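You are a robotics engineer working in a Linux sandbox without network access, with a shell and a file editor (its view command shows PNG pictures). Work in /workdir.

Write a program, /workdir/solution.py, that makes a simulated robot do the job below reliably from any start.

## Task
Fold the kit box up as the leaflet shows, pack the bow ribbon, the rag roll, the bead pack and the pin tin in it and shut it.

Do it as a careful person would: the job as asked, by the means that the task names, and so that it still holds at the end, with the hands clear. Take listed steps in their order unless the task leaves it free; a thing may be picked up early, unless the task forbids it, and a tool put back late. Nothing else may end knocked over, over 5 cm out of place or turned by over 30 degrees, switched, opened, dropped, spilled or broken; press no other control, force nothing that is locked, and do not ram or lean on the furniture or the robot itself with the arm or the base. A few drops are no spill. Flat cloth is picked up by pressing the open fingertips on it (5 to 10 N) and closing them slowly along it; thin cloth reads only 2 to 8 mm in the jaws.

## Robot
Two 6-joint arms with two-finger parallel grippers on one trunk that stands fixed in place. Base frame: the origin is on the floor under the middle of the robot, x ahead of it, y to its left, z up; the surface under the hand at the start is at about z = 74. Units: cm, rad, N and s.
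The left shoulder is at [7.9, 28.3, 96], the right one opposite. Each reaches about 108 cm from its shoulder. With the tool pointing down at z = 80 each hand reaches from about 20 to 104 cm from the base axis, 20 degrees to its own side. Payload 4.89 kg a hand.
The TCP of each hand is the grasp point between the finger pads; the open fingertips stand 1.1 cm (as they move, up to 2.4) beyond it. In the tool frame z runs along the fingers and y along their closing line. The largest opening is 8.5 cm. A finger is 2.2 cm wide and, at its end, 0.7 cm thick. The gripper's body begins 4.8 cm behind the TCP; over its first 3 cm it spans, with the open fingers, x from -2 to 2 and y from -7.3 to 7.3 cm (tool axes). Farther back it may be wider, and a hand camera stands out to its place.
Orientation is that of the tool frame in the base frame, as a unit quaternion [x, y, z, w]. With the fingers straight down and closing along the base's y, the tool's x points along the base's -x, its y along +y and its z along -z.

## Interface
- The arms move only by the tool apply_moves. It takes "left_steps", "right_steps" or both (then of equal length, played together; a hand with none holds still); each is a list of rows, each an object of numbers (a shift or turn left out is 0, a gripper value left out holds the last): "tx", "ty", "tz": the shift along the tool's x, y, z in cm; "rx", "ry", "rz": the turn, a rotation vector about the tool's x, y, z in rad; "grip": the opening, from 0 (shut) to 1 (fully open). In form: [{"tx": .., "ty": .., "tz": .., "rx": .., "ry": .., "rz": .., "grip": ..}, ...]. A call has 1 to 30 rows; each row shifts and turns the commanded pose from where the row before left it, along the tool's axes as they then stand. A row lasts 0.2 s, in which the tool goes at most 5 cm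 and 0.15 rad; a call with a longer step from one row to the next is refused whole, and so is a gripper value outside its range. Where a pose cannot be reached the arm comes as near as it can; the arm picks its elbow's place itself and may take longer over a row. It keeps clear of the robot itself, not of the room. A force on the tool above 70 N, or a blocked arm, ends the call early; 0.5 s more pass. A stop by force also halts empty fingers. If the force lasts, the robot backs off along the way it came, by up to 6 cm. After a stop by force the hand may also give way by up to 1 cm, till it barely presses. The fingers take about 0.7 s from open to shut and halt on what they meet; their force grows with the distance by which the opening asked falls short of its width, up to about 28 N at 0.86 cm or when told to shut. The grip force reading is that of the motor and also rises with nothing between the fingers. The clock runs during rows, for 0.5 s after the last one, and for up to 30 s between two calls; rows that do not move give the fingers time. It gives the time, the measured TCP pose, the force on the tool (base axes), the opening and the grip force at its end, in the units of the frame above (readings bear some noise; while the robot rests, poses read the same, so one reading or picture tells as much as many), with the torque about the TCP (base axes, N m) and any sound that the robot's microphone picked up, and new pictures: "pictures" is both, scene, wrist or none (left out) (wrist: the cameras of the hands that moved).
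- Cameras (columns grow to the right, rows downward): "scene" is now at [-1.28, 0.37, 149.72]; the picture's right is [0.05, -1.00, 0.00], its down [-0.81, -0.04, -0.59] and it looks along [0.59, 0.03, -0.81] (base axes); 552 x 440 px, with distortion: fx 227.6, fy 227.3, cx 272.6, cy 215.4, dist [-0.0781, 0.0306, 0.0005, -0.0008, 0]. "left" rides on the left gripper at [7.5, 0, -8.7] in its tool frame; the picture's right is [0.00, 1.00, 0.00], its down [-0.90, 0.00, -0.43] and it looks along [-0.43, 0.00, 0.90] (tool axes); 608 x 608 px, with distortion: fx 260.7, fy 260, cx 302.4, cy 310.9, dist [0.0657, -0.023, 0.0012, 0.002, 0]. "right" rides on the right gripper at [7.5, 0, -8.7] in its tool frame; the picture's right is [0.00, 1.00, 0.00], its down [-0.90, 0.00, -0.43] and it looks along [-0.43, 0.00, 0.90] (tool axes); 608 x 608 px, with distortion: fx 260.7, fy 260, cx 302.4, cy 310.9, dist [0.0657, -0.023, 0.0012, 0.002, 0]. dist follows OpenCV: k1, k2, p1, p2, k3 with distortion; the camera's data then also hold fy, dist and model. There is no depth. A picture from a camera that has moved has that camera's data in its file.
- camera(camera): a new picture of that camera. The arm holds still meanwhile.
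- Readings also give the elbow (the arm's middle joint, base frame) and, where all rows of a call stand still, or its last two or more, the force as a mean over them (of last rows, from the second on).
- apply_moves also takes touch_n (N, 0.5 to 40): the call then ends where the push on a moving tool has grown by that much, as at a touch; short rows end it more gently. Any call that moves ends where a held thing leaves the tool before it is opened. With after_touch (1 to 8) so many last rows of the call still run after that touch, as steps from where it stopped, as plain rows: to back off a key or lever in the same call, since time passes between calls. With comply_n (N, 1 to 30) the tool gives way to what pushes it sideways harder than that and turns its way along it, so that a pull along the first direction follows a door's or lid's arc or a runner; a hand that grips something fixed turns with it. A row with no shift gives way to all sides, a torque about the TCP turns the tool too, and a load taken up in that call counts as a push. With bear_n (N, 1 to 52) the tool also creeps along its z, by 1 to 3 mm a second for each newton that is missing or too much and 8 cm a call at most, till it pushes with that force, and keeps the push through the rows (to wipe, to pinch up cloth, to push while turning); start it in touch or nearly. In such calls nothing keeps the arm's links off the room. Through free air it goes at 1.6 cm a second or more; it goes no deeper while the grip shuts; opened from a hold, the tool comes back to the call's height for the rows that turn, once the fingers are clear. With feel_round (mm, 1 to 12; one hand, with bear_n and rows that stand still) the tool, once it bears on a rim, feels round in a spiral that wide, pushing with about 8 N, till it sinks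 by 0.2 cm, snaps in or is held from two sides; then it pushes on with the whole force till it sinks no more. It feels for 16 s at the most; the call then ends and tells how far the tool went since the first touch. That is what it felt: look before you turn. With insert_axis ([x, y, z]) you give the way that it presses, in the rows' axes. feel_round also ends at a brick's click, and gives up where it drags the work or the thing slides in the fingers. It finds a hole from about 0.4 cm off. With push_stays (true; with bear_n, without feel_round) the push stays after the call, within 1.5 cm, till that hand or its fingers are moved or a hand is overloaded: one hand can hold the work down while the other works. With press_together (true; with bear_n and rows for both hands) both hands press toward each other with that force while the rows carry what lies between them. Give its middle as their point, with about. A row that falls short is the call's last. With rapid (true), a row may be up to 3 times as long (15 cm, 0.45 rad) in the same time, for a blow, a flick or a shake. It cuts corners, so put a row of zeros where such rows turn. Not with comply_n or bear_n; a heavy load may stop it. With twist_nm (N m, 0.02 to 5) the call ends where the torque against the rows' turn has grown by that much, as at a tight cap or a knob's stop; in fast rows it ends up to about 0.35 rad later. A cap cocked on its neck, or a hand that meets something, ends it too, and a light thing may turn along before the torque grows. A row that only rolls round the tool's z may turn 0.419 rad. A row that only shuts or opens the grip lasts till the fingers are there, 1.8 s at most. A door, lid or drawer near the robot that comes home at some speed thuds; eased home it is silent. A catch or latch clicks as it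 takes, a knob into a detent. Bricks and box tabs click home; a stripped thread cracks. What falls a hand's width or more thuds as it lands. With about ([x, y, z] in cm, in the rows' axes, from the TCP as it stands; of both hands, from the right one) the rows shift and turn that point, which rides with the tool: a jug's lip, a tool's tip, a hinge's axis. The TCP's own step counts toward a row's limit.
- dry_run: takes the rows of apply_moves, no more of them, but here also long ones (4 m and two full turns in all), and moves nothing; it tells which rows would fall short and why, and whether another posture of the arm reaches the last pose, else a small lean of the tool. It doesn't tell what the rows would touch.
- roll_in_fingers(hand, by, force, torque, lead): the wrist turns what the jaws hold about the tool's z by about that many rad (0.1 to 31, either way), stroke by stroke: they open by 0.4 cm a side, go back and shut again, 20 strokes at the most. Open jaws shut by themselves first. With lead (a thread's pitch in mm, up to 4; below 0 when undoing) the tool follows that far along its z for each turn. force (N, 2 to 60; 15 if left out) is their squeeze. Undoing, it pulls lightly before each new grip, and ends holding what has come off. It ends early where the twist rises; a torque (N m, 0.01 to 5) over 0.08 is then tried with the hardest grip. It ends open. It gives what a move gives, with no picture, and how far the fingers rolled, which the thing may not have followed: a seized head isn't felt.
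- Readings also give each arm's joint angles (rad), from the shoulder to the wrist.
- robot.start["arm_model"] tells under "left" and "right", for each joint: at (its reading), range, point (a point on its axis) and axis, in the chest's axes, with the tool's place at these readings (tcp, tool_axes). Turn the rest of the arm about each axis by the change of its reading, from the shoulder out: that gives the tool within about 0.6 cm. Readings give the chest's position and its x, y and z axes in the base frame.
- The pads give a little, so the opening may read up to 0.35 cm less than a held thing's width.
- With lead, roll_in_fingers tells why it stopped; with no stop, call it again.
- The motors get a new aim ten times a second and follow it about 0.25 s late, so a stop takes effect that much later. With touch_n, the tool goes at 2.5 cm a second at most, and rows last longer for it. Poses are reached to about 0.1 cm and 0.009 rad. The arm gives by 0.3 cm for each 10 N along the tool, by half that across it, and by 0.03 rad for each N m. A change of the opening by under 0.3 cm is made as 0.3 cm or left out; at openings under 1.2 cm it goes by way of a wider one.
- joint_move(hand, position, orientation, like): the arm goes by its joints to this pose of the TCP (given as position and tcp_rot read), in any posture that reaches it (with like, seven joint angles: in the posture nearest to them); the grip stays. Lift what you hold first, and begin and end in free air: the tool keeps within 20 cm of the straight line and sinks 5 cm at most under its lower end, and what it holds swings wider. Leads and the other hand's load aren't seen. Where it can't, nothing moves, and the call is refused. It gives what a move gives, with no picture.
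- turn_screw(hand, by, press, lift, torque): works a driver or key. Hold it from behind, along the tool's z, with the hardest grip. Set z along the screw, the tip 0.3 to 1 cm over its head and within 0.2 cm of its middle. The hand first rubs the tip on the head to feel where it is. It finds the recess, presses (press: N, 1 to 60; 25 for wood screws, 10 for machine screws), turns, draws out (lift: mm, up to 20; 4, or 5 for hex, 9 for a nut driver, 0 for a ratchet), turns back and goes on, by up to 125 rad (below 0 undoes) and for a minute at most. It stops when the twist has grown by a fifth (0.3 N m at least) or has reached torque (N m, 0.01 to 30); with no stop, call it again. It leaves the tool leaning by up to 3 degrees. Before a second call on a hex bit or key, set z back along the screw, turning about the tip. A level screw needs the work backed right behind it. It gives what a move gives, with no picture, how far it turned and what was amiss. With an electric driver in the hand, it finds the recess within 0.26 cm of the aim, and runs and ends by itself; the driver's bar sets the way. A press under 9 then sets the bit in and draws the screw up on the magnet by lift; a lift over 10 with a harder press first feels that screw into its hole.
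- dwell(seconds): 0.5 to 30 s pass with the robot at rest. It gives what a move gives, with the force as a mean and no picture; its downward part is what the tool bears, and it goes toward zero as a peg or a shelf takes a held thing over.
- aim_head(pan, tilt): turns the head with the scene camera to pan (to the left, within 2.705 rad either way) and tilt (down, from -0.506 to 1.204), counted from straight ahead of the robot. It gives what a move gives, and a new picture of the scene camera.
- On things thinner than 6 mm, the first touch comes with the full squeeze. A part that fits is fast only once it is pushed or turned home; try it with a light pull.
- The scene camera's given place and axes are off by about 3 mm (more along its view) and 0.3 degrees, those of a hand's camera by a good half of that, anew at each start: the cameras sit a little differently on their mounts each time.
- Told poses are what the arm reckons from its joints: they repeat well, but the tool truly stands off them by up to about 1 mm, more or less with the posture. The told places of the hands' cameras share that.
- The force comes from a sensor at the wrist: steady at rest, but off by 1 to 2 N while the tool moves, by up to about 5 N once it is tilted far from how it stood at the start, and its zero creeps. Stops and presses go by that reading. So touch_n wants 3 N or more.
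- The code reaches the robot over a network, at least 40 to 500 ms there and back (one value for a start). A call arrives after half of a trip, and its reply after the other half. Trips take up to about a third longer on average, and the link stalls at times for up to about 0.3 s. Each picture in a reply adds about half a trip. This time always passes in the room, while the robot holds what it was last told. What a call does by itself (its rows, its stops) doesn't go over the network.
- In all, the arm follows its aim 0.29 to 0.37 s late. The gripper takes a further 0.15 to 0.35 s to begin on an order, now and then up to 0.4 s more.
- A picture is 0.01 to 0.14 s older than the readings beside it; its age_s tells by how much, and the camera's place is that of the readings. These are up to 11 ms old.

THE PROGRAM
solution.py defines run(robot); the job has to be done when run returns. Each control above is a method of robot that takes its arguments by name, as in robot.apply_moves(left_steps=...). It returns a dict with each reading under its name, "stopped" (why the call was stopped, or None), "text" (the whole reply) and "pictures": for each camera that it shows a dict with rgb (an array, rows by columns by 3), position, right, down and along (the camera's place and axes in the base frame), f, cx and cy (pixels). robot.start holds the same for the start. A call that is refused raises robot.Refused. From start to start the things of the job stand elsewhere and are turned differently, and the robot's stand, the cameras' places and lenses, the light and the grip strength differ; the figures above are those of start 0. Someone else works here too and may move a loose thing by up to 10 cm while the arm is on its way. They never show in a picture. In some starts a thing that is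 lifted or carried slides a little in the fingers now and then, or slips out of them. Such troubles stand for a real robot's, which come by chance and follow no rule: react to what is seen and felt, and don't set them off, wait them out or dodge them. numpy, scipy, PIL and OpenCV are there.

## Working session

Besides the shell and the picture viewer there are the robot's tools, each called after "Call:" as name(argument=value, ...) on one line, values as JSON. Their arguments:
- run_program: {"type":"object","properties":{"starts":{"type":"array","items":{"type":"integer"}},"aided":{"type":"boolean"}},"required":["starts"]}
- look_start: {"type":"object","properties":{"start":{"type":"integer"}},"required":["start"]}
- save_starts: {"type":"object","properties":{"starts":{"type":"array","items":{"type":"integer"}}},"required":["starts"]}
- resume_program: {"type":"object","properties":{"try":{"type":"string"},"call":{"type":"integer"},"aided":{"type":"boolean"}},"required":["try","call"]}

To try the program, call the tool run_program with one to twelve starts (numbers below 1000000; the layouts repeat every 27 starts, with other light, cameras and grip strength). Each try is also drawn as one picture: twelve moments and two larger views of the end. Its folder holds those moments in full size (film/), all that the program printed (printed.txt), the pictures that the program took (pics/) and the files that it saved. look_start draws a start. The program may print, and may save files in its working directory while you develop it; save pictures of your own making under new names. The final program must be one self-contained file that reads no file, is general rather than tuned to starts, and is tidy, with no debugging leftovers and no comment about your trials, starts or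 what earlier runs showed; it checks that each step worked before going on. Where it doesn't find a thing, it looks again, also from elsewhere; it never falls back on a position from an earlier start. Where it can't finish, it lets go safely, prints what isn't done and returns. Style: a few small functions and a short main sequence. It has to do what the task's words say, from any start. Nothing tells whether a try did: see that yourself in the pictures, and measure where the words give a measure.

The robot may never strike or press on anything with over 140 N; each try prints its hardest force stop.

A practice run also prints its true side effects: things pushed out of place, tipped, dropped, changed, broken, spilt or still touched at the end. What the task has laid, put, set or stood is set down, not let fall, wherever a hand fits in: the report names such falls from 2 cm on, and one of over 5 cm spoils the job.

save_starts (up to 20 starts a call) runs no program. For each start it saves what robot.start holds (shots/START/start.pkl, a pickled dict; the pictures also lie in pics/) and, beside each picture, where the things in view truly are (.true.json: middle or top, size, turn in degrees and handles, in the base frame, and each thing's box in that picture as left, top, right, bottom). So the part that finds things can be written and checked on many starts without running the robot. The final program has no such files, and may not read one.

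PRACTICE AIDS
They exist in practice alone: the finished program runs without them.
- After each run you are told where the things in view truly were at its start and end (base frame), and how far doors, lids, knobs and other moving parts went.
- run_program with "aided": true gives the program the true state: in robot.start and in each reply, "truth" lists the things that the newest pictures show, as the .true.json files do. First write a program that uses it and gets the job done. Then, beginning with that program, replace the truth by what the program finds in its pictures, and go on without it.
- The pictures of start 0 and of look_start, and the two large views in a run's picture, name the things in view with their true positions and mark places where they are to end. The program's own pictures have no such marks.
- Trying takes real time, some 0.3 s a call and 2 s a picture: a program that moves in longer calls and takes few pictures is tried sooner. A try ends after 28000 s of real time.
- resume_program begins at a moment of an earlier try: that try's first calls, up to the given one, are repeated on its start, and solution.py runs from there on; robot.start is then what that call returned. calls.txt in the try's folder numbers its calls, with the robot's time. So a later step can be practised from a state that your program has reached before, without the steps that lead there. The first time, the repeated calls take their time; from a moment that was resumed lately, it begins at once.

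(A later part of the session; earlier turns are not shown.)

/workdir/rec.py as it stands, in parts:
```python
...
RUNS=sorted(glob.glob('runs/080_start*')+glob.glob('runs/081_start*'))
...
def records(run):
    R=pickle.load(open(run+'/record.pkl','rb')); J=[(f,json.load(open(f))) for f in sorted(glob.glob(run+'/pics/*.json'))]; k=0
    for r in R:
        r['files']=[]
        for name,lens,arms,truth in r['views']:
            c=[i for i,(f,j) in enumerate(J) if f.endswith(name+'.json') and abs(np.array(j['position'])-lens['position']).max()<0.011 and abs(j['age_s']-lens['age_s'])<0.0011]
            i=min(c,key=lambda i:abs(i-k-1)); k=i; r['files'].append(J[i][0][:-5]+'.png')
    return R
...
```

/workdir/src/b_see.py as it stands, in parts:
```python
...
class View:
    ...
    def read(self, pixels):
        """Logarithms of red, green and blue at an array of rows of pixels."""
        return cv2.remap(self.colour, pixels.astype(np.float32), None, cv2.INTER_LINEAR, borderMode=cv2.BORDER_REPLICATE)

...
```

```bash
cd /workdir && cat src/e_fold.py
```

```text
# ---------------------------------------------------------------- side walls, wings and flap

def astride(site, inner, tilt, gap):
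    """Jaws across a crease, tilted inward, with the inner fingertip at (out, up) of it."""
    crease, way, axes = site
    R = rot(np.cross(way, Z), tilt) @ axes
    out, up = np.array(inner) + gap / 2 * np.array([cos(tilt), sin(tilt)])
    return crease * [1, 1, 0] + out * way + up * Z + 1.1 * np.sign(np.round(axes[2, 0], 3)) * R[:, 0], R, gap


def stroke(site, length, start, push=1.1, squeeze=0.6):
    """One finger pins the card, the other sticks to a low panel's edge and lifts it as the hand tilts."""
    inset, height = 7.9 - length * cos(start), max(length * sin(start), 0.2)
    poses = [astride(site, (-inset, 0.3), -2, 8.5)]
    for tilt in np.r_[[-2] * 7, np.arange(-2, 20, 1.0)]:
        tip = np.array([-inset, 0.3 + 0.7 * sin(max(tilt, 0))])
        foot = tip + height * np.array([-sin(tilt), cos(tilt)]) - [0, 0.15]
        along = foot @ [cos(tilt), sin(tilt)]
        gap = np.sqrt(along ** 2 + length ** 2 - foot @ foot) - along
        poses.append(astride(site, tip + [squeeze / 2 + push * sin(tilt), -push], tilt, gap - squeeze))
    return poses


def scoop(site, length, start, lead=0.4, sink=0.5):
    """Pinch a panel between its edge and its inner face, so that it stands up in the jaws."""
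    height = min(length * sin(start) - 0.3, 2.4)

    def at(angle, gap):
        width = (0.3 + height * cos(angle)) / sin(angle)
        middle = length * cos(angle) + 0.15 * sin(angle) - width / 2
        return astride(site, (middle - gap / 2, length * sin(angle) - height - sink), 0, gap)
    angles = np.arange(start, 90.1, 0.5)
    widths = (0.3 + height * cos(angles)) / sin(angles)
    gaps = np.arange(widths[0] - lead, 1.2, -0.33)
    poses, angle = [at(start, widths[0] + 1.6)] + [at(start, gaps[0] if len(gaps) else 0.0)] * 6, start
    for gap in gaps[1:]:
        poses.append(at(angle, gap))
        angle = np.interp(-gap - lead, -widths, angles)
        poses.append(at(angle, gap))
    return poses + [at(a, 0.0) for a in np.r_[angle, np.linspace(angle, 90, 10)]], length - height - sink / 2


def bend(site, radius, angle):
    """Shut jaws on a panel's faces."""
    return astride(site, (radius * cos(angle), 0.15 + radius * sin(angle)), angle - 90, 0.0)


def on_edge(site, length, angle, press):
    """Shut fingertips pressed on a panel's edge."""
    press = np.interp(angle, [95, 140], [press, 0.15])
    return astride(site, (length * cos(angle), 0.15 + length * sin(angle) + 0.15 * abs(cos(angle)) - press), 0, 0.0)


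def span(name):
    """How far a panel reaches from its crease."""
    return ((PANELS[name].outline - PANELS[name].crease) @ PANELS[name].way).max()


def raising(angles, name, tilt):
    parent, middle, way, _ = PANELS[name]
    across, length, jobs = np.cross(Z, way), span(name), []
    for at, camera, lean in itertools.product((0,) if name in WINGS else (0, -3, 3), (1, -1), (-24, -12, 0, 12, 24)):
        site = middle + at * across, way, rot(way, lean) @ upright(camera * across)
        first, *_, last = stroke(site, length, 0, 0, 0)
        poses = [raised(first, 7), first, last, scoop(site, length, 22)[0][0], bend(site, length - 1.6, tilt)]
        jobs.append(Option(abs(lean) / 15 + abs(at) / 10, poses, site))
    return Task(angles, jobs, touched=family(name), resting=(name, parent))


def lift_edge(cell, hand, site, length, start):
    first, *poses = stroke(site, length, start)
    cell.work(hand, [raised(first, z) for z in (3, 1.2, 0.5, 0.2, -0.1, -0.4, -0.7, -0.9, -1.1)], step=2)
    cell.work(hand, poses)
    cell.work(hand, [gaping(raised(poses[-1], 1.1), 8.5)] * 4 + [raised(first, 7)])


def bend_over(cell, hand, site, length, start, tilt, hold):
    (first, *poses), radius = scoop(site, length, start)
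    tilts = [bend(site, radius, angle) for angle in np.linspace(90, tilt, 12)]
    cell.work(hand, [raised(first, 5), raised(first, 1), first], step=2)
    cell.work(hand, poses + tilts[:1] * 2 + tilts)
    cell.wait(hold)
    free = gaping(tilts[0], 4 if tilt > 140 else 6)
    cell.work(hand, tilts[::-2] + tilts[:1] + [free] * 5 + [raised(free, 6)])


def topple(cell, hand, site, length, start, end):
    """Press on a standing panel's edge with about 8 N and drag it inward and down."""
    first = on_edge(site, length, start, 0.35)
    cell.work(hand, [raised(first, 3)] * 5 + [raised(first, 0.8)], step=2)
    idle = cell.force(hand)[2]
    cell.work(hand, [first] * 3, step=0.4)
    press = 0.35 * np.clip(8 / max(cell.force(hand)[2] - idle, 1), 1, 2)
    poses = [on_edge(site, length, angle, press) for angle in np.r_[start, np.linspace(start, end, 28)]]
    cell.work(hand, poses)
    cell.wait(0.5 if end < 170 else 15)
    cell.work(hand, [raised(pose, 0.5 + press - 0.35) for pose in poses[:5:-3]] + [raised(first, 6)])


def fold_up(cell, name, least, tilt, hold, end):
    """Lift a panel by strokes, bend it over in the jaws, and press it farther if it still springs back too far."""
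    length = span(name)
    for _ in range(14):
        if cell.angles[name] >= least:
            return
        choice = approach(cell, raising(cell.angles, name, tilt))
        hand, site, start = choice.hand, choice.job.data, max(cell.angles[name], 0)
        if length * sin(start) < 1.7:
            lift_edge(cell, hand, site, length, start)
            expected = start + 9
        elif start < least - 16 or not end:
            tilt += 1.6 * (least + 6 - start) * (start > least - 16)
            bend_over(cell, hand, site, length, start, tilt, hold)
            expected = 0.6 * (tilt - 15) + hold / 6
        else:
            topple(cell, hand, site, length, start, end)
            expected, end = 0.6 * (end - 15), min(end + 4, 172)
        look(cell, hand, **{name: expected})
    raise Failed(f'the {name} does not stand')


def raise_sides(cell):
    """The side that is the easier to get at comes first, since the box can only be turned by a standing wall."""
    for name in sorted(SIDES, key=lambda side: -cell.better_place([raising(cell.angles, side, 149)])[0]):
        fold_up(cell, name, 82, 149, 30, 160)


# ---------------------------------------------------------------- ears

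def pin_options(spots):
    """Open fingertips on the card, leaning about their closing line with the camera on top."""
    options = []
    for (x, y), way, lean in itertools.product(spots, range(0, 360, 30), (10, 25, 38)):
        R = rot(np.cross(Z, heading(way)), lean) @ upright(-heading(way))
        pose = np.array([x, y, 0.3 + 1.1 * sin(lean)]) - 1.1 * cos(lean) * heading(way), R, 8.0
        options.append(Option(lean / 100, [raised(pose, 7), pose]))
    return options


def pin(cell, hand, pose):
    """Press the card onto the table; the push stays while the other hand works."""
    cell.work(hand, [raised(pose, 1.5), raised(pose, 0.05)], step=2)
    cell.move(hand, [cell.aim[hand]] * 8, bear_n=25, push_stays=True, insert_axis=(pose[1].T @ -Z).tolist())


def ear_grip(name, angles, turn, camera, lean):
    """Jaws on an ear's faces, with the fingers along its crease."""
    _, crease, way, _ = PANELS[name]
    out = np.sign(crease[0]) * X
    grip = crease + 5.2 * way, rot(Z, lean) @ np.column_stack([camera * way, np.cross(-out, camera * way), -out]), 0.0
    return carried([grip], *folded(name, {**angles, name: turn}))[0]


def turning_in(angles, name, over):
    jobs = []
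    for camera, lean in itertools.product((1, -1), (0, 15, -15)):
        path = [ear_grip(name, angles, turn, camera, lean) for turn in np.linspace(angles[name], over, 24)]
        above, clear = (backed(gaping(ear_grip(name, angles, turn, camera, lean), 3), 7) for turn in (angles[name], 97))
        jobs.append(Option(abs(lean) / 15, [above] + path[::4] + [path[-1], clear], path))
    pins = pin_options(itertools.product((-4, 4), (-17.5, 19, 27)))
    return Task(angles, jobs, pins, touched=(name, PANELS[name].parent), resting=('inner',))


def fold_ear(cell, name, over=157):
    """Roll an ear inward in the jaws, while the other hand keeps the box from turning along."""
    corner = PANELS[name].crease * Y + PANELS[PANELS[name].parent].crease * X
    for _ in range(4):
        start = cell.angles[name]
        if start >= 88:
            return
        _, _, hand, job, hold = approach(cell, turning_in(cell.angles, name, over))
        path, end = job.data, int(np.interp(97, [start, over], [0, 23]))
        pin(cell, OTHER[hand], hold.poses[1])
        cell.work(hand, [gaping(path[0], 3)] + path[:1] * 5, step=2)
        lifted = [raised(turned(pose, corner, X, 1.5 * np.sign(corner[1])), 0.25) for pose in path]
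        cell.work(hand, lifted)
        cell.wait(12)
        free = gaping(path[end], 3)
        cell.work(hand, lifted[:end:-1] + [path[end]] + [free] * 4 + [backed(free, 7)])
        cell.work(OTHER[hand], [raised(hold.poses[1], 1.5), hold.poses[0]], step=2)
        look(cell, hand, **{name: 0.65 * (over - 15)})
        over = min(over + 5, 167) if cell.angles[name] > 70 else over
    if cell.angles[name] < 88:
        raise Failed(f'the {name} does not stay in')


# ---------------------------------------------------------------- front and back wall

def tipping(angles, wall):
    """The grip is high and near the pivot and bears on the table, so that the box tips even if it slips in the jaws."""
    _, pivot, ahead, _ = PANELS[wall]
    axis, turns, jobs = np.cross(Z, ahead), np.linspace(0, 92, 31), []
    for name, camera, lean in itertools.product(SIDES, (1, -1), (45, 53, 35, 25)[:4 if wall == 'front' else 2]):
        _, crease, way, _ = PANELS[name]
        R, t = folded(name, angles)
        grip = R @ (crease + 2.9 * way + 7.5 * ahead) + t, R @ np.column_stack([camera * Y, np.cross(-way, camera * Y), -way]), 0.0
        grip = turned(grip, grip[0], R @ Z * np.sign(R[0, 2] * axis[0]), -lean)
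        path = [raised(turned(grip, pivot, axis, turn), -min(turn / 50, 0.25)) for turn in turns]
        jobs.append(Option(abs(lean - 45) / 30, [gaping(shifted(backed(grip, 2), 4.5 * R @ way), 3)] + path[::6], path))
    tips = [(rot(axis, turn), pivot - rot(axis, turn) @ pivot) for turn in np.r_[0, turns[::6]]]
    return Task(angles, jobs, touched=SIDES + EARS + (wall,), resting=(wall,), tips=tips)


def tip_over(cell, wall, least):
    """Hold a side wall and tip the box onto its front or back wall, so that the table folds that wall."""
    for _ in range(4):
        if cell.angles[wall] >= least:
            return
        _, _, hand, (_, (above, *_), path), _ = approach(cell, tipping(cell.angles, wall))
        free = gaping(path[0], 3)
        cell.work(hand, [backed(free, 2), free] + path[:1] * 6, step=2)
        cell.work(hand, path[1:])
        cell.wait(20)
        cell.work(hand, path[::-1] + [free] * 5 + [backed(free, 2), above])
        look(cell, hand, **{wall: 38})
    if cell.angles[wall] < least - 6:
        raise Failed(f'the {wall} wall does not rise')


def on_inner(front, top, inner, along, lift):
    return on_panel('inner', dict(zip(ROLL, (front, top, inner))), np.array([0, -15.14 - along, -lift]))


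def finger_on(state, camera):
    """state: the three creases, distance along the inner wall, lift off it, lean, gap, finger (-1 outer, 1 inner)."""
    *spot, lean, gap, finger = state
    turn = rot(X, -lean)
    return on_inner(*spot) - finger * gap / 2 * turn @ Y, turn @ upright(camera * X), gap


def gripping(front, top, inner, along=3.3, gap=0):
    return front, top, inner, along, -0.15, front + top + inner - 90, gap, 0


def squeezing(front, top, inner, less):
    """One fingertip on the inner wall and one on the front wall, equally far from their fold."""
    line = on_inner(front, top, inner, 3.5, 0) - on_panel('front', {'front': front}, np.array([0, -11, 0]))
    return front, top, inner, 3.5, -0.2, -np.degrees(np.arctan2(line[2], line[1])), norm(line) - less, 1


# States of the front wall and the hand, and the rows to each, till the inner wall hangs in the box.
ROLLING = [(gripping(88, 12, 12), 12), (gripping(91, 35, 29), 10), ((91, 35, 29, 3.3, 0, 65, 0.3, -1), 1),
           ((91, 36, 30, 3.3, 0, 64, 3, -1), 8), ((91, 42, 33, 3.3, 0, 20, 3, -1), 10), ((91, 45, 35, 3.3, 0, -15, 3, -1), 8),
           ((91, 45, 35, 3.3, 0, -15, 0, -1), 10), ((91, 45, 35, 3.3, 0, 0, 0, 1), 5), ((91, 45, 38, 3.3, 0, -2, 3, 1), 10),
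           ((90, 90, 25, 3.3, -0.3, 18, 3, 1), 10), ((90, 70, 15, 3.3, 0, 0, 3, 1), 8), ((90, 70, 15, 3.3, 0, -2, 6.5, 1), 10),
           ((90, 72, 16, 3.3, 0, -35, 6.5, 1), 8), (squeezing(90, 76, 18, 0.2), 4), (squeezing(90, 90, 35, 0.5), 8),
           (squeezing(90, 90, 60, 0.5), 8)]


def pinching(camera, height, gap):
    return np.array([0, -8.82 + max(gap - 1, 0) / 2, height]), upright(camera * X), gap


def rolling_in(angles):
    now = [angles[name] for name in ROLL]
    states = [gripping(*now, 9, 3), gripping(*now, gap=3), gripping(*now)] + [state for state, _ in ROLLING]
    jobs = [Option(0, [finger_on(state, camera) for state in states], camera) for camera in (1, -1)]
    return Task(angles, jobs, touched=ROLL + EARS[:2])


def roll_in(cell):
    """Roll the inner wall over the ears, pinch it against the front wall and press its tabs into their slots."""
    for _ in range(3):
        _, _, hand, (_, (_, around, grip, *_), camera), _ = approach(cell, rolling_in(cell.angles))
        cell.work(hand, [around] + [grip] * 5, step=2)
        state = gripping(*(cell.angles[name] for name in ROLL))
        for key, n in ROLLING:
            cell.work(hand, [finger_on(s, camera) for s in between([state, key], n)])
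            state = key
        cell.work(hand, [pinching(camera, z, 3.2) for z in (2.2, 2.2, 2.2, 1.5, 0.9, 0.9)]
                  + [pinching(camera, 0.8, gap) for gap in (2.8, 2.4, 2, 1.6, 1.2, 0, 0, 0, 0, 0, 0)])
        shut = pinching(camera, 0.8, 0)
        for lean in (0, 0, 6, -6, 0, 6, -6, 0):
            if cell.reply[hand + '_finger_gap'] > 1.15:
                cell.work(hand, [turned(shut, shut[0], X, lean)] * 12)
        cell.work(hand, [gaping(shut, 5)] * 4 + [raised(gaping(shut, 5), 9)])
        top = np.array([0, -8.7, 4.0]), upright(camera * X), 0.0
        cell.work(hand, [raised(top, 5)] * 4 + [raised(top, 2), top, top, raised(top, 7)], step=0.7)
        look(cell, hand, front=90, top=90, inner=90)
        if abs(cell.angles['front'] - 90) < 5 and sum(cell.angles[name] for name in ROLL) > 260:
            return
    raise Failed('the inner wall does not lock')


# ---------------------------------------------------------------- the lid

def lifting_lid(angles):
    states = between([(angles['back'], angles['lid']), (40, 56)], 14) + between([(40, 56), (42, 25)], 7)
    jobs = []
    for wing, camera, lean, y in itertools.product(WINGS, (1, -1), (30, 40, 50, 60), (21, 23, 25)):
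        grip = np.array([PANELS[wing].crease[0], y, 0.6 + 1.1 * sin(lean)]), rot(X, -lean) @ upright(camera * Y), 0.0
        path = [raised(carried([grip], *folded('lid', {'back': back, 'lid': lid}))[0], 0.05)
                for back, lid in [(angles['back'], angles['lid'])] + states]
        R, t = folded('lid', {'back': 42, 'lid': 25})
        path.append(turned(path[-1], R @ PANELS[wing].crease + t, R @ np.cross(PANELS[wing].way, Z), 10))
        clear = backed(gaping(path[-1], 3.5), 7)
        jobs.append(Option(lean / 100, [backed(gaping(path[0], 3), 7)] + path[:15:7] + [clear], path))
    return Task(angles, jobs, touched=LID)


def raise_lid(cell):
    """Take the lid by a wing and bend it up, so that it can be pushed from behind."""
    for _ in range(3):
        if cell.angles['back'] + cell.angles['lid'] > 52:
            return
        _, _, hand, (_, (*_, clear), path), _ = approach(cell, lifting_lid(cell.angles))
        cell.work(hand, [gaping(path[0], 3)] + path[:1] * 5, step=2)
        cell.work(hand, path[1:] + [gaping(path[-1], 3.5)] * 4 + [clear])
        look(cell, hand, lid=22, back=42)
    if cell.angles['back'] + cell.angles['lid'] < 45:
        raise Failed('the lid does not rise')


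def leaning(point, lean, aside):
    """Both fingertips against something from behind."""
    turn = rot(X, -lean)
    return point + aside * X + 1.1 * turn @ Y, turn @ upright(Y), 7.0


def behind_lid(state, aside):
    """On the lid's back, or on its top edge while that stands out farther."""
    back, total, along, lean = state
    point, edge = on_panel('lid', {'back': back, 'lid': total - back}, np.array([[0, 14.45 + along, 0], [0, 31.9, 0]]))
    return leaning(np.array([0, max(point[1], edge[1]), point[2]]), lean, aside)


def on_flap(state, camera):
    """The lower fingertip on the flap's outer face, 3 cm from the lid."""
    total, flap, tilt, slack = state
    gap = min(3 * sin(flap) / sin(180 - total + tilt) + slack, 8.5)
    point = on_panel('flap', {'back': 90, 'lid': total - 90, 'flap': flap}, np.array([0, 34.75, 0]))
    return point + gap / 2 * rot(X, tilt) @ Y, rot(X, tilt) @ upright(camera * X), gap


def on_lid(state, camera):
    total, tilt, gap = state
    point = on_panel('lid', {'back': 90, 'lid': total - 90}, np.array([0, 27.8, 0]))
    return point - gap / 2 * rot(X, tilt) @ Y, rot(X, tilt) @ upright(camera * X), gap


def closing(angles):
    back, total, flap = angles['back'], angles['back'] + angles['lid'], angles['flap']
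    keys = [(back, total, 15, 0)] + [key for key in ((62, 90, 14.5, 0), (88, 128, 14.3, 0), (90, 138, 12, 10), (90, 148, 7.5, 20))
                                     if key[1] > min(total + 5, 147)]
    pins = []
    for aside in (0, 2.5, -2.5):
        push = [behind_lid(state, aside) for state in keys[:1] + between(keys, 7)]
        first, stop = shifted(push[0], 1.5 * Y), leaning(np.array([0, 9.35, 4.3]), 15, aside)
        pins.append(Option(abs(aside) / 5, [backed(first, 6), first, push[-1], stop], push))
    tuck = [(148, flap, 30, 2), (151, flap + 6, 30, 2), (151, 85, 30, 2), (151, 108, 30, 1), (160, 108, 30, 0.4), (168.5, 108, 30, 0.3)]
    jobs = []
    for camera in (1, -1):
        poses = [on_flap(state, camera) for state in tuck]
        down = [on_lid(state, camera) for state in between([(168.5, 30, poses[-1][2]), (170, 15, 5.2), (175, 8, 5.5), (181.5, 8, 5.5)], 7)]
        paths = [on_flap(state, camera) for state in tuck[:1] + between(tuck, 7)], down
        jobs.append(Option(0, [backed(poses[0], 6)] + poses + down[-1:] + [raised(down[-1], 7)], paths))
    return Task(angles, jobs, pins, touched=LID, held=LID)


def shut_lid(cell):
    """One hand pushes the lid over and then backs the box; the other tucks the flap in and presses the lid down."""
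    for _ in range(3):
        _, _, hand, (_, (above, *_, clear), (tuck, down)), (_, (_, first, _, stop), push) = approach(cell, closing(cell.angles))
        rear = OTHER[hand]
        cell.work(rear, [first] + push)
        cell.angles.update(back=90, lid=58)
        measure(cell, [cell.view(hand), cell.view(rear)], {})
        cell.work(hand, tuck[:8], step=2)
        cell.work(rear, [shifted(stop, Y + 4 * Z), shifted(stop, Y), stop], step=2)
        cell.work(hand, tuck[8:22])
        if cell.work(hand, tuck[22:] + down[:-4], touch_n=10):
            cell.work(hand, down[-4:])
            cell.wait(30)
            cell.work(hand, [raised(down[-1], 1)], step=0.2)
            cell.work(hand, [clear], step=1)
        else:
            cell.work(hand, [above], step=1)
        cell.work(rear, [shifted(stop, Y), shifted(stop, 8 * Y + Z)], step=2)
        look(cell, hand, lid=90, flap=89)
        if cell.angles['back'] + cell.angles['lid'] > 175:
            return
    raise Failed('the lid does not stay shut')
```

```bash
cd /workdir && cat src/f_pack.py src/g_main.py src/z_dev.py mk.sh ed.py rec.py t14.py mock.py
```

```text
# ---------------------------------------------------------------- packing

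SLOTS = [np.array([x, y, 0.75]) for y in (3, -3.5) for x in (3.6, -3.6)]


def putting(slot, width):
    return [[raised(pose, 7.5), pose] for pose in ((slot, upright(camera * Y), width + 1) for camera in (1, -1))]


def taking(cell, name, place):
    width, spot = GOODS[name][0], unplaced(place[0] + 0.4 * Z, cell.place)
    turns = (90, 270) if name == 'bead pack' else range(0, 360, 45)
    poses = [(spot, upright(heading(place[1] - cell.place[1] + turn)), width + 2) for turn in turns]
    return [[raised(pose, 7.5), pose] for pose in poses]


def packing(cell, name, place, slot):
    """The task of setting a good into the box, for the hands that can also take it."""
    takes = [Option(0, poses) for poses in taking(cell, name, place)]
    hands = [hand for hand in SIDE if cell.choose(Task(cell.angles, takes, hands=(hand,)), cell.place).room > 0.3]
    return Task(cell.angles, [Option(0, poses) for poses in putting(slot, GOODS[name][0])], hands=hands or tuple(SIDE))


def carry(cell, name, place, slot):
    """Take a good and set it down in the box."""
    width = GOODS[name][0]
    jobs = [Option(0, take + put) for take in taking(cell, name, place) for put in putting(slot, width)]
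    choice = cell.choose(Task(cell.angles, jobs), cell.place)
    cell.bring(choice)
    hand, (over, take, above, put) = choice.hand, choice.job.poses
    cell.work(hand, [take], step=2.5)
    over, take, above, low = (gaping(pose, width - 1.5) for pose in (over, take, above, put))
    cell.work(hand, [take] * 5)
    if cell.work(hand, [over], step=2.5, holding=True):
        path = cell.route(hand, posed([above], cell.place)[0], load=2.5)
        if path and cell.move(hand, path, holding=True):
            cell.work(hand, [raised(low, 1.5)], step=2.5, holding=True)
            cell.work(hand, [low], touch_n=6, holding=True)
    free = gaping(cell.aim[hand], width + 1)
    cell.move(hand, [free] * 4 + [raised(free, max(0, TABLE + 9 - free[0][2]))], step=2.5)
    return hand


def pack(cell):
    goods = find_goods(cell)
    cell.avoid(goods=NOTHING, **{name: NOTHING for name in GOODS})
    make_room(cell, *(packing(cell, name, goods[name], slot) for name, slot in zip(GOODS, SLOTS)),
              lifting_lid(cell.angles), closing({**cell.angles, 'back': 42, 'lid': 22}))
    for name, slot in zip(GOODS, SLOTS):
        cell.avoid(**{n: good_points(n, goods[n]) if n != name else NOTHING for n in GOODS})
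        carry(cell, name, goods[name], slot)
        goods[name] = placed(slot - 0.45 * Z, cell.place), 0
    cell.avoid(**{name: NOTHING for name in GOODS})


# ---------------------------------------------------------------- the job

def stand_clear(cell):
    """Open both hands and take them away."""
    for hand in SIDE:
        tip, R, gap = cell.aim[hand]
        if tip[2] < TABLE + 20:
            free = tip, R, min(gap + 2, 8.5)
            cell.move(hand, [free] * 4 + [backed(free, 8)], step=2)
    for hand in SIDE:
        path = cell.route(hand, parking(hand, 25))
        if path:
            cell.move(hand, path)


def run(robot):
    cell = Cell(robot)
    steps = [('find the kit', survey, ()), ('raise the sides', raise_sides, ())]
    steps += [(f'turn the {name} in', fold_ear, (name,)) for name in EARS]
    steps += [('raise the front wall', tip_over, ('front', 35)), ('lock the front wall', roll_in, ())]
    steps += [(f'raise the {name}', fold_up, (name, 88, 146, 0.5, 168)) for name in WINGS]
    steps += [('bend the flap', fold_up, ('flap', 58, 132, 0.5, 0)), ('raise the back wall', tip_over, ('back', 28)),
              ('pack the goods', pack, ()), ('raise the lid', raise_lid, ()), ('shut the lid', shut_lid, ())]
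    for k, (_, step, details) in enumerate(steps):
        try:
            step(cell, *details)
        except (Failed, robot.Refused) as reason:
            print(f'Stopped because {reason}. Not done:', ', '.join(name for name, _, _ in steps[k:]))
            break
    stand_clear(cell)


# ---------------------------------------------------------------- DEV
import pickle, sys, time
np.set_printoptions(precision=1, suppress=True, linewidth=200)
TRUE, RECORD, VERBOSE = {}, [], ('shut_lid', 'carry')
TNAME = {'front': 'front wall', 'top': 'wall top', 'inner': 'inner wall', 'back': 'back wall', 'flap': 'lid flap', 'left wing': 'left lid wing', 'right wing': 'right lid wing'}
PIVOT = {'base': (0, 0), 'front': (0, -9.16), 'top': (0, -14.46), 'inner': (0, -15.14), 'back': (0, 9.16), 'lid': (0, 14.45), 'flap': (0, 31.75), 'left side': (-10.15, 0), 'right side': (10.15, 0), 'left wing': (-9.7, 23.1), 'right wing': (9.7, 23.1),
 'left front ear': (-12.88, -8.82), 'right front ear': (12.88, -8.82), 'left back ear': (-12.88, 8.82), 'right back ear': (12.88, 8.82)}
SHORT = {n: ''.join(w[0] for w in n.split()) if ' ' in n else n[:2] for n in PANELS}
def tname(n): return 'kit box' if n == 'base' else 'kit box ' + TNAME.get(n, n)
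_shown = Cell.shown
def shown(self, camera):
    v = _shown(self, camera); tr = self.reply.get('truth') or []
    if isinstance(tr, dict): tr = tr.get('things', [])
    v.truth = {t['name']: t for t in tr}; TRUE.update(v.truth); v.time = self.reply['time']
    return v
Cell.shown = shown
def true_state(cell, views):
    new = {}
    for v in views: new.update(v.truth)
    angles = dict(cell.angles); known = {n: new[tname(n)]['now'] for n in PANELS if n != 'base' and tname(n) in new}
    angles.update(known); P, Q = [], []
    for n, (parent, crease, way, _) in PANELS.items():
        t = new.get(tname(n))
        if t: P.append(on_panel(parent or 'base', angles, np.array([*PIVOT[n], 0.15]))[:2]); Q.append(t.get('pivot', t['centre'])[:2])
    if len(P) < 3: return None, angles, known
    P, Q = np.array(P), np.array(Q); p, q = P - P.mean(0), Q - Q.mean(0)
    yaw = np.degrees(np.arctan2((p[:, 0] * q[:, 1] - p[:, 1] * q[:, 0]).sum(), (p * q).sum()))
    yaw = cell.place[1] + (yaw - cell.place[1] + 180) % 360 - 180
    return (np.r_[Q.mean(0) - rot(Z, yaw)[:2, :2] @ P.mean(0), TABLE], yaw), angles, known
def record(kind, cell, views, **more):
    RECORD.append(dict(kind=kind, place=cell.place, angles=dict(cell.angles), mounts=dict(cell.mounts), board=cell.board, leaflet=cell.things.get("leaflet"), table=cell.table, time=cell.reply['time'],
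        views=[(v.name, {k: x for k, x in v.lens.items() if k != 'rgb'}, v.arms, v.truth) for v in views], **more))
    pickle.dump(RECORD, open('record.pkl', 'wb'))
def say(cell, *a): print('[%.0f]' % cell.reply['time'], *a, flush=True)
_move = Cell.move
def move(self, hand, poses, step=4.5, holding=False, **options):
    done = _move(self, hand, poses, step, holding, **options)
    extra = [l for l in self.reply['text'].split('\n') if l and not l.startswith(('time', 'left_', 'right_', 'chest', 'head', 'left joints', 'right joints')) and not l.startswith('stops so far')]
    if 'touch_n' not in options: extra = [l for l in extra if 'changed by as much' not in l]
    f = sys._getframe(1); f = f.f_back if f.f_code.co_name in ('work', 'move') else f
    if extra and ('bear_n' not in options or not done): say(self, '   !', hand, f.f_code.co_name, f.f_lineno, ' | '.join(extra)[:200], self.force(hand) @ rot(Z, self.place[1]))
    elif norm(self.force(hand)) > 45 or f.f_code.co_name in VERBOSE: say(self, '   ! force', hand, f.f_code.co_name, f.f_lineno, self.force(hand) @ rot(Z, self.place[1]), 'gap %.1f' % self.reply[hand + '_finger_gap'])
    return done
Cell.move = move
_approach = approach
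def approach(cell, task, *later):
    c = _approach(cell, task, *later); say(cell, sys._getframe(1).f_code.co_name, c.hand, 'room %.1f cost %.1f' % (c.room, c.job.cost)); return c
_slide = slide
def slide(cell, goal):
    say(cell, 'slide', (goal[0] - cell.place[0])[:2], '%.0f' % (goal[1] - cell.place[1])); _slide(cell, goal)
    say(cell, '   short by', (goal[0] - cell.place[0])[:2], '%.0f' % (goal[1] - cell.place[1]))
def changes(a, b): return ' '.join('%s=%.0f' % (SHORT[n], b[n]) for n in PANELS if abs(a[n] - b[n]) > 2)
if MODE == 'truth':
    def measure(cell, views, expected, calibrate=False):
        place, angles, known = true_state(cell, views)
        record('measure', cell, views, expected=expected, calibrate=calibrate, true=(place, known))
        old = {**cell.angles, **{n: -99 for n in expected}}
        say(cell, '      ', changes(old, angles), 'moved', place and '%.1f %.1f %.1f' % (*unplaced(place[0], cell.place)[:2], place[1] - cell.place[1]), [n for n in expected if n not in known] or '')
        cell.place, cell.angles = place or cell.place, angles
        return place is not None and all(n in known or n == 'top' for n in expected)
    def unmoved(cell, hand):
        views = [cell.view(hand)]; place, angles, known = true_state(cell, views)
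        record('glance', cell, views, true=(place, known))
        if place and norm(place[0] - cell.place[0]) > 1: say(cell, 'MOVED', place[0] - cell.place[0]); return False
        return True
    def find_goods(cell):
        at = unplaced(cell.board[0], cell.place) + 3 * Z
        views = [view_from(cell, 'left', at, cell.board[1] - cell.place[1] + way, 30, (15, 30)) for way in (0, 180)]
        record('goods', cell, views)
        return {n: (np.r_[TRUE[n]['centre'][:2], TRUE[n]['foot_top_z'][0]], TRUE[n]['yaw'] + 90) for n in GOODS}
import builtins, os
LOG = open('log.txt', 'w') if os.path.basename(sys.argv[0]) != '-c' and not os.path.exists('src') else sys.stdout
def say(cell, *a): print('[%.0f]' % cell.reply['time'], *a, flush=True, file=LOG)
def restore(robot, run):
    cell = Cell(robot); past = [r for r in pickle.load(open(f'/workdir/runs/{run}/record.pkl', 'rb')) if r['time'] <= robot.start['time'] + 0.5]
    last = [r for r in past if r['kind'] == 'measure'][-1]
    cell.place, cell.angles, cell.board, cell.mounts = last['true'][0] or last['place'], {**last['angles'], **last['true'][1]}, last['board'], last['mounts']
    for r in past:
        for v in r['views']: TRUE.update(v[3])
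    leaf = TRUE.get('box leaflet')
    cell.avoid(board=placed(sheet(BOARD + 0.9 * Z), cell.board), goods=placed(sheet(rectangle(-3, 3, -15.5, 15.5, 3.4)), cell.board))
    if 'leaflet' in last: cell.avoid(leaflet=last['leaflet']); cell.table = last['table']
    return cell
def traced(cell, hand, poses, every=2, step=4.5, tag='', pics=()):
    for i in range(0, len(poses), every):
        cell.work(hand, poses[i:i + every], step)
        got = unplaced(cell.measured(hand)[0], cell.place) - poses[i:i + every][-1][0]
        say(cell, tag, i, cell.force(hand) @ rot(Z, cell.place[1]), 'tq', 100 * np.array(cell.reply[hand + '_wrist_torque']) @ rot(Z, cell.place[1]), 'gap %.2f ff %.0f' % (cell.reply[hand + '_finger_gap'], cell.reply[hand + '_finger_force']), 'off mm', 10 * got)
        if i in pics:
            v = cell.view(hand); say(cell, '    ', {SHORT[n]: round(v.truth[tname(n)]['now']) for n in PANELS if n != 'base' and tname(n) in v.truth})
cd /workdir && (cat src/[a-g]_*.py; echo "MODE = '${1:-real}'"; cat src/z_dev.py; cat exp.py) > solution.py && python3 -c "import solution" ; rm -rf __pycache__
def sub(f,a,b):
    s=open(f).read(); assert s.count(a)==1,(f,a,s.count(a)); open(f,'w').write(s.replace(a,b))
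def cut(f,a,b,new):
    s=open(f).read(); i=s.index(a); j=s.index(b,i) if b else len(s); open(f,'w').write(s[:i]+new+s[j:])
import glob,json,pickle,os,time,sys
import numpy as np, cv2
src=''.join(open(f).read() for f in sorted(glob.glob('src/[a-f]_*.py')))
exec(compile(src,'all','exec'))
np.set_printoptions(precision=2, suppress=True, linewidth=200)
SHORT = {n: ''.join(w[0] for w in n.split()) if ' ' in n else n[:2] for n in PANELS}
RUNS=sorted(glob.glob('runs/080_start*')+glob.glob('runs/081_start*'))
class C: pass
def blank_cell():
    c=C(); c.mounts={k:np.zeros(6) for k in ('scene','left','right')}; c.trust=np.eye(12)/0.18**2; c.angles=dict.fromkeys(PANELS,0.0); return c
def records(run):
    R=pickle.load(open(run+'/record.pkl','rb')); J=[(f,json.load(open(f))) for f in sorted(glob.glob(run+'/pics/*.json'))]; k=0
    for r in R:
        r['files']=[]
        for name,lens,arms,truth in r['views']:
            c=[i for i,(f,j) in enumerate(J) if f.endswith(name+'.json') and abs(np.array(j['position'])-lens['position']).max()<0.011 and abs(j['age_s']-lens['age_s'])<0.0011]
            i=min(c,key=lambda i:abs(i-k-1)); k=i; r['files'].append(J[i][0][:-5]+'.png')
    return R
def views_of(r,cell):
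    out=[]
    for (name,lens,arms,truth),f in zip(r['views'],r['files']):
        v=View(name,{**lens,'rgb':cv2.imread(f)[:,:,::-1]},arms,cell.mounts[name]); v.truth=truth; v.file=f; out.append(v)
    return out
def draw(views,place,angles,path='m1.png',scale=2,size=620,cols=2):
    ims=[]
    for v in views:
        im=cv2.resize(np.ascontiguousarray(v.lens['rgb'][:,:,::-1]),None,fx=scale,fy=scale,interpolation=cv2.INTER_CUBIC); px=np.array([[304,304.]])
        for _,P,W,o in sighted([v],place,angles,PANELS):
            w,m=nearest(*edges(v,P,W,4)[:2],1.5); px=v.project(P)
            for p,k in zip((px+0.5)*scale-0.5,w): cv2.circle(im,tuple(np.int32(p*8)),8,(0,255,0) if k>0.45 else (0,0,255),-1,cv2.LINE_AA,3)
        lo,hi=px.min(0)*scale-20,px.max(0)*scale+20; s=int(min((hi-lo).max(),608*scale)); c=np.clip((lo+hi)/2-s/2,0,608*scale-s).astype(int)
        im=cv2.resize(im[c[1]:c[1]+s,c[0]:c[0]+s],(size,size),interpolation=cv2.INTER_AREA); cv2.putText(im,v.file[-22:-4],(5,15),0,0.5,(0,255,255),1); ims.append(im)
    while len(ims)%cols: ims.append(0*ims[0])
    im=np.vstack([np.hstack(ims[i:i+cols]) for i in range(0,len(ims),cols)])
    if path: cv2.imwrite(path,im)
    return im
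exec(open('rec.py').read())
E=[]; G=[]
for run in RUNS[int(sys.argv[1])::int(sys.argv[2])]:
    R=records(run); cell=blank_cell(); t0=time.time(); n=0
    for i,r in enumerate(R):
        if r['kind']!='measure' or r['true'][0] is None: continue
        V=views_of(r,cell); tp,known=r['true']; ex=r['expected']; n+=1
        if 'lid' in ex and 'back' not in ex: ex={**ex,'back':88}
        ex={k:ex[k] for k in PANELS if k in ex}
        if not ex and r['angles']['lid']==58: cell.angles.update(back=90,lid=58)
        cell.angles.update(ex); place=r['place']
        if abs(place[1]-tp[1])>4.5: place=(place[0],tp[1]+2)
        s,(p,a,m,cov)=fit(cell,V,ex,[place]); sd=np.sqrt(np.diag(cov)); d=unplaced(p[0],tp)[:2]
        own=[support(V,p,a,[k],1.5) for k in ex]
        bad={k:a[k]-known[k] for k in known if abs(a[k]-known[k])>3.5}
        E.append((*d,p[1]-tp[1],s,*sd[:3],*[a[k]-known.get(k,np.nan) if k in ex else np.nan for k in HINGES]))
        if bad or norm(d)>0.25 or abs(p[1]-tp[1])>0.6 or s<0.6 or any(len(o)<12 or o.mean()<0.5 for k,o in zip(ex,own) if k!='top'):
            print(run[5:],i,[SHORT[k] for k in ex],d,'%.1f'%(p[1]-tp[1]),'s %.2f'%s,' '.join('%s %.0f/%.0f(%.0f)'%(SHORT[k],a[k],known[k],sd[3+HINGES.index(k)]) for k in bad),['%d:%.2f'%(len(o),o.sum()/max(len(o),1)) for o in own],flush=True)
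        cell.angles=a if s>0.55 and not any(abs(x)>12 for x in bad.values()) else {**a,**known}
        if s>0.6: cell.mounts.update(m); cell.trust=np.linalg.inv(cov[-12:,-12:])
    print('#',run[5:],'%.1fs each'%((time.time()-t0)/n),cell.mounts['left'],cell.mounts['right'],flush=True)
E=np.array(E); print('median abs',np.nanmedian(np.abs(E),0)); print('95%',np.nanpercentile(np.abs(E),95,0)); print('mean',np.nanmean(E,0)); print(HINGES)
"""Offline walk through the whole job with a robot that follows every row."""
import sys, time, pickle, os, glob, traceback
import numpy as np
src=''.join(open(f).read() for f in sorted(glob.glob('src/[a-f]_*.py')))
exec(compile(src,'all','exec'))
from devutil import truth, start
np.set_printoptions(precision=1, suppress=True)
LOG=[]
class Robot:
    def __init__(s, st): s.start=dict(st); s.start.pop('pictures')
    def dwell(s, seconds): return s.start
def move(self, hand, poses, step=4.5, holding=False, **o):
    sp,j=arm_spheres(hand,poses); ap=apart(sp,arm_spheres(OTHER[hand],[self.aim[OTHER[hand]]])[0]).min()
    fx=(self.fixtures.query(sp[:,4:])[0]-RADII[4:]).min()
    if os.environ.get('DBG') and j.min()<-0.2: print(hand,j,wrist_roll(hand,*stack(poses)))
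    if min(j.min(),ap,fx)<-0.2: LOG.append('!%s j%.1f a%.1f f%.1f'%(sys._getframe(2).f_code.co_name,j.min(),ap,fx))
    self.rows_=getattr(self,'rows_',0)+len(list(self.rows(hand,poses,step)))
    self.aim[hand]=poses[-1]; self.reply[hand+'_finger_gap']=0.9; return True
Cell.move=move; Cell.view=lambda self,c: None
measure=lambda cell,views,expected: True
unmoved=lambda cell,hand: True
_slide=slide
def slide(cell,goal):
    LOG.append('slide(%s %d)'%(goal[0][:2]-cell.place[0][:2],goal[1]-cell.place[1])); _slide(cell,goal)
_approach=approach
def approach(cell,task,*later):
    c=_approach(cell,task,*later); LOG.append('%s%.1f'%(c.hand[0],c.room)); return c
def explain(cell,task):
    for hand in task.hands:
      for h,opts,card in ((hand,task.jobs,task.untouched),(OTHER[hand],task.pins,task.card)):
        rows=[]
        for o in opts:
            P=posed(o.poses,cell.place); sp,room=cell.room(h,P,cell.place,card,task.tips); j=arm_spheres(h,P)[1]
            th=cell.fixtures.query(sp)[0]-RADII; th[:,:4]+=1
            rows.append((room.min(),room,j,th.min(1),th.argmin(1)))
        if rows: print('   ',h,'job' if opts is task.jobs else 'pin','room %s joints %s things %s %s'%max(rows,key=lambda r:r[0])[1:])
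_choose=Cell.choose
def choose(self,task,place):
    self.last=task; return _choose(self,task,place)
Cell.choose=choose
def layout(s):
    if not os.path.exists('layouts.pkl'): raise SystemExit('no layouts')
    return pickle.load(open('layouts.pkl','rb'))[s]
def find_goods(cell): return dict(cell.goods)
def walk(s):
    L=layout(s); cell=Cell(Robot(start(s))); cell.place=L['box']; cell.table=L['table']; cell.goods=L['goods']
    cell.avoid(board=placed(sheet(BOARD+0.9*Z),L['board']),leaflet=leaflet_points(L['leaflet']),**{n:good_points(n,p) for n,p in L['goods'].items()})
    steps=[(raise_sides,)]+[(fold_ear,n) for n in EARS]+[(tip_over,'front',35),(roll_in,)]+[(fold_up,n,88,146,0.5,168) for n in WINGS]+[(fold_up,'flap',58,132,0.5,0),(tip_over,'back',28),*[(pack,)]*int(os.environ.get('PACK',1)),(raise_lid,),(shut_lid,)]
    t=time.time(); LOG.clear()
    try:
        for f,*a in steps:
            LOG.append('| '+(''.join(w[0] for w in a[0].split()) if a else f.__name__[:4])+':'); f(cell,*a)
        LOG.append('OK')
    except Failed as e: explain(cell,cell.last); LOG.append('FAILED %s in %s'%(e,[f.name for f in traceback.extract_tb(sys.exc_info()[2])][1:]))
    out=[]
    for l in LOG:
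        if not out or out[-1]!=l: out.append(l)
    print(s,' '.join(out),'%.0fs %d rows'%(time.time()-t,cell.rows_),flush=True); return cell
if __name__=='__main__':
    for s in (map(int,sys.argv[1:]) if sys.argv[1:] else range(27)): walk(s)
```

```bash
cd /workdir && tail -12 mock1.txt | cut -c1-330; grep -h MOVED runs/0[78]*/log.txt | head; ps aux | grep mock | head -3; cat > t15.py <<'EOF'
exec(open('rec.py').read())
ims=[]
for run in RUNS:
    R=records(run)
    for r in R:
        if r['kind']=='goods':
            print(run, r['files'])
            for f in r['files']: ims.append(cv2.resize(cv2.imread(f),(400,400),interpolation=cv2.INTER_AREA))
while len(ims)%4: ims.append(0*ims[0])
cv2.imwrite('m1.png',np.vstack([np.hstack(ims[i:i+4]) for i in range(0,len(ims),4)]))
EOF
python3 t15.py
```

```text
9 | rais: r1.9 slide([4. 0.] 0) r1.9 | lfe: r1.1 | rfe: slide([8. 0.] -18) r1.6 | lbe: r2.5 | rbe: r2.5 | f: r0.8 | roll: r2.5 | lw: r2.5 | rw: r2.5 | f: r2.5 | b: r2.5 | rais: r2.5 | shut: slide([-2.  6.] 6) l1.8 OK 22s 4378 rows
10 | rais: r2.4 l1.0 | lfe: l2.5 | rfe: r2.5 | lbe: slide([-2. -2.] -6) r1.8 | rbe: r2.5 | f: r2.5 | roll: r2.3 | lw: r1.7 | rw: slide([-4.  4.] 12) r1.6 | f: r2.5 | b: r2.5 | rais: r2.5 | shut: l1.9 OK 10s 4199 rows
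11 | rais: r1.9 r1.4 | lfe: r1.0 | rfe: slide([4. 2.] -30) l1.5 | lbe: r2.5 | rbe: slide([2. 0.] 0) r1.8 | f: slide([ 0. -2.] 18) r2.0 | roll: r2.4 | lw: r2.0 | rw: r2.5 | f: r2.5 | b: r2.5 | rais: r2.5 | shut: slide([0. 4.] 6) l1.8 OK 20s 4360 rows
12 | rais: l2.4 l2.1 | lfe: l2.5 | rfe: l2.5 | lbe: r1.4 | rbe: l2.5 | f: l2.5 | roll: slide([-2.  0.] -6) l2.1 | lw: slide([0. 4.] 12) r1.8 | rw: slide([2. 4.] 0) l1.5 | f: r2.5 | b: r2.5 | rais: l2.5 | shut: l1.9 OK 9s 4251 rows
13 | rais: l1.7 r1.4 | lfe: l2.5 | rfe: l2.5 | lbe: slide([-4. -4.] -18) r2.3 | rbe: r2.5 | f: r2.5 | roll: r2.4 | lw: r2.1 | rw: slide([-2.  0.] 12) r1.5 | f: r2.5 | b: r2.5 | rais: r2.5 | shut: l1.9 OK 11s 4128 rows
14 | rais: r2.4 slide([2. 2.] 0) l2.1 | lfe: l2.5 | rfe: r2.5 | lbe: slide([-2.  0.] -6) r2.2 | rbe: r2.5 | f: r2.5 | roll: r1.9 | lw: r2.4 | rw: slide([-2.  0.] 12) r1.6 | f: r2.5 | b: r2.5 | rais: r2.5 | shut: l1.9 OK 11s 4244 rows
15 | rais: r1.5 l0.6 | lfe: slide([-2. -2.] 6) l1.5 | rfe: r2.5 | lbe: slide([-2. -2.] -6) r1.8 | rbe: r2.5 | f: r2.5 | roll: r2.1 | lw: r1.6 | rw: r0.4 | f: r2.5 | b: r2.5 | rais: r2.5 | shut: l1.9 OK 14s 4349 rows
16 | rais: slide([ 4. -6.] 0) r1.9 r1.1 | lfe: r1.1 | rfe: slide([ 6. -2.] -18) r1.8 | lbe: r2.5 | rbe: r2.0 | f: slide([2. 0.] 0) r1.7 | roll: r2.5 | lw: r2.5 | rw: r2.5 | f: r2.5 | b: r2.5 | rais: r2.5 | shut: slide([-6.  8.] 12) l1.7 OK 37s 4301 rows
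17 | rais: r2.4 r2.3 | lfe: r1.1 | rfe: r2.5 | lbe: slide([-2.  0.] 0) r1.6 | rbe: r2.5 | f: r2.5 | roll: r2.2 | lw: r0.7 | rw: r0.5 | f: r2.5 | b: r2.5 | rais: r2.5 | shut: l1.9 OK 16s 3949 rows
18 | rais: r2.0 r1.4 | lfe: r1.1 | rfe: slide([6. 4.] -6) r1.8 | lbe: r2.5 | rbe: r2.5 | f: r2.3 | roll: r2.5 | lw: r0.9 | rw: r2.5 | f: r2.5 | b: r1.7 | rais: r2.5 | shut: slide([-6. 10.] 18) l1.7 OK 34s 4202 rows
19 | rais: r1.2 slide([0. 2.] 12) r1.9 | lfe: r0.5 | rfe: r2.5 | lbe: slide([0. 0.] -48) r2.3 | rbe: r2.5 | f: r2.1 | roll: slide([ 0. -2.] 18) r1.5 | lw: slide([-10.   6.] 30) r1.6 | rw: slide([0. 2.] 6) r1.3 | f: r2.4 | b: r2.5 | rais: r2.5 | shut: l1.9 OK 38s 4536 rows
20 | rais: r1.5 r0.3 | lfe: r0.8 | rfe: slide([ 4. 10.] -36) l2.3 | lbe: r2.5 | rbe: slide([ 4. -6.] 24) r2.2 | f: slide([-2.  0.] 6) r1.6 | roll: r2.5 | lw: r2.5 | rw: r2.5 | f: r2.5 | b: r2.5 | rais: r2.5 | shut: slide([0. 8.] 0) l1.7 OK 34s 4257 rows
agent     9540  0.0  0.0   4320  2676 ?        S    15:01   0:00 grep mock
runs/080_start1 ['runs/080_start1/pics/429_left.png', 'runs/080_start1/pics/431_left.png']
runs/080_start14 ['runs/080_start14/pics/416_left.png', 'runs/080_start14/pics/418_left.png']
runs/081_start27 ['runs/081_start27/pics/488_left.png', 'runs/081_start27/pics/490_left.png']
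runs/081_start29 ['runs/081_start29/pics/488_left.png', 'runs/081_start29/pics/490_left.png']
runs/081_start31 ['runs/081_start31/pics/455_left.png', 'runs/081_start31/pics/457_left.png']
runs/081_start32 ['runs/081_start32/pics/475_left.png', 'runs/081_start32/pics/477_left.png']
runs/081_start38 ['runs/081_start38/pics/486_left.png', 'runs/081_start38/pics/488_left.png']
runs/081_start45 ['runs/081_start45/pics/455_left.png', 'runs/081_start45/pics/457_left.png']
```

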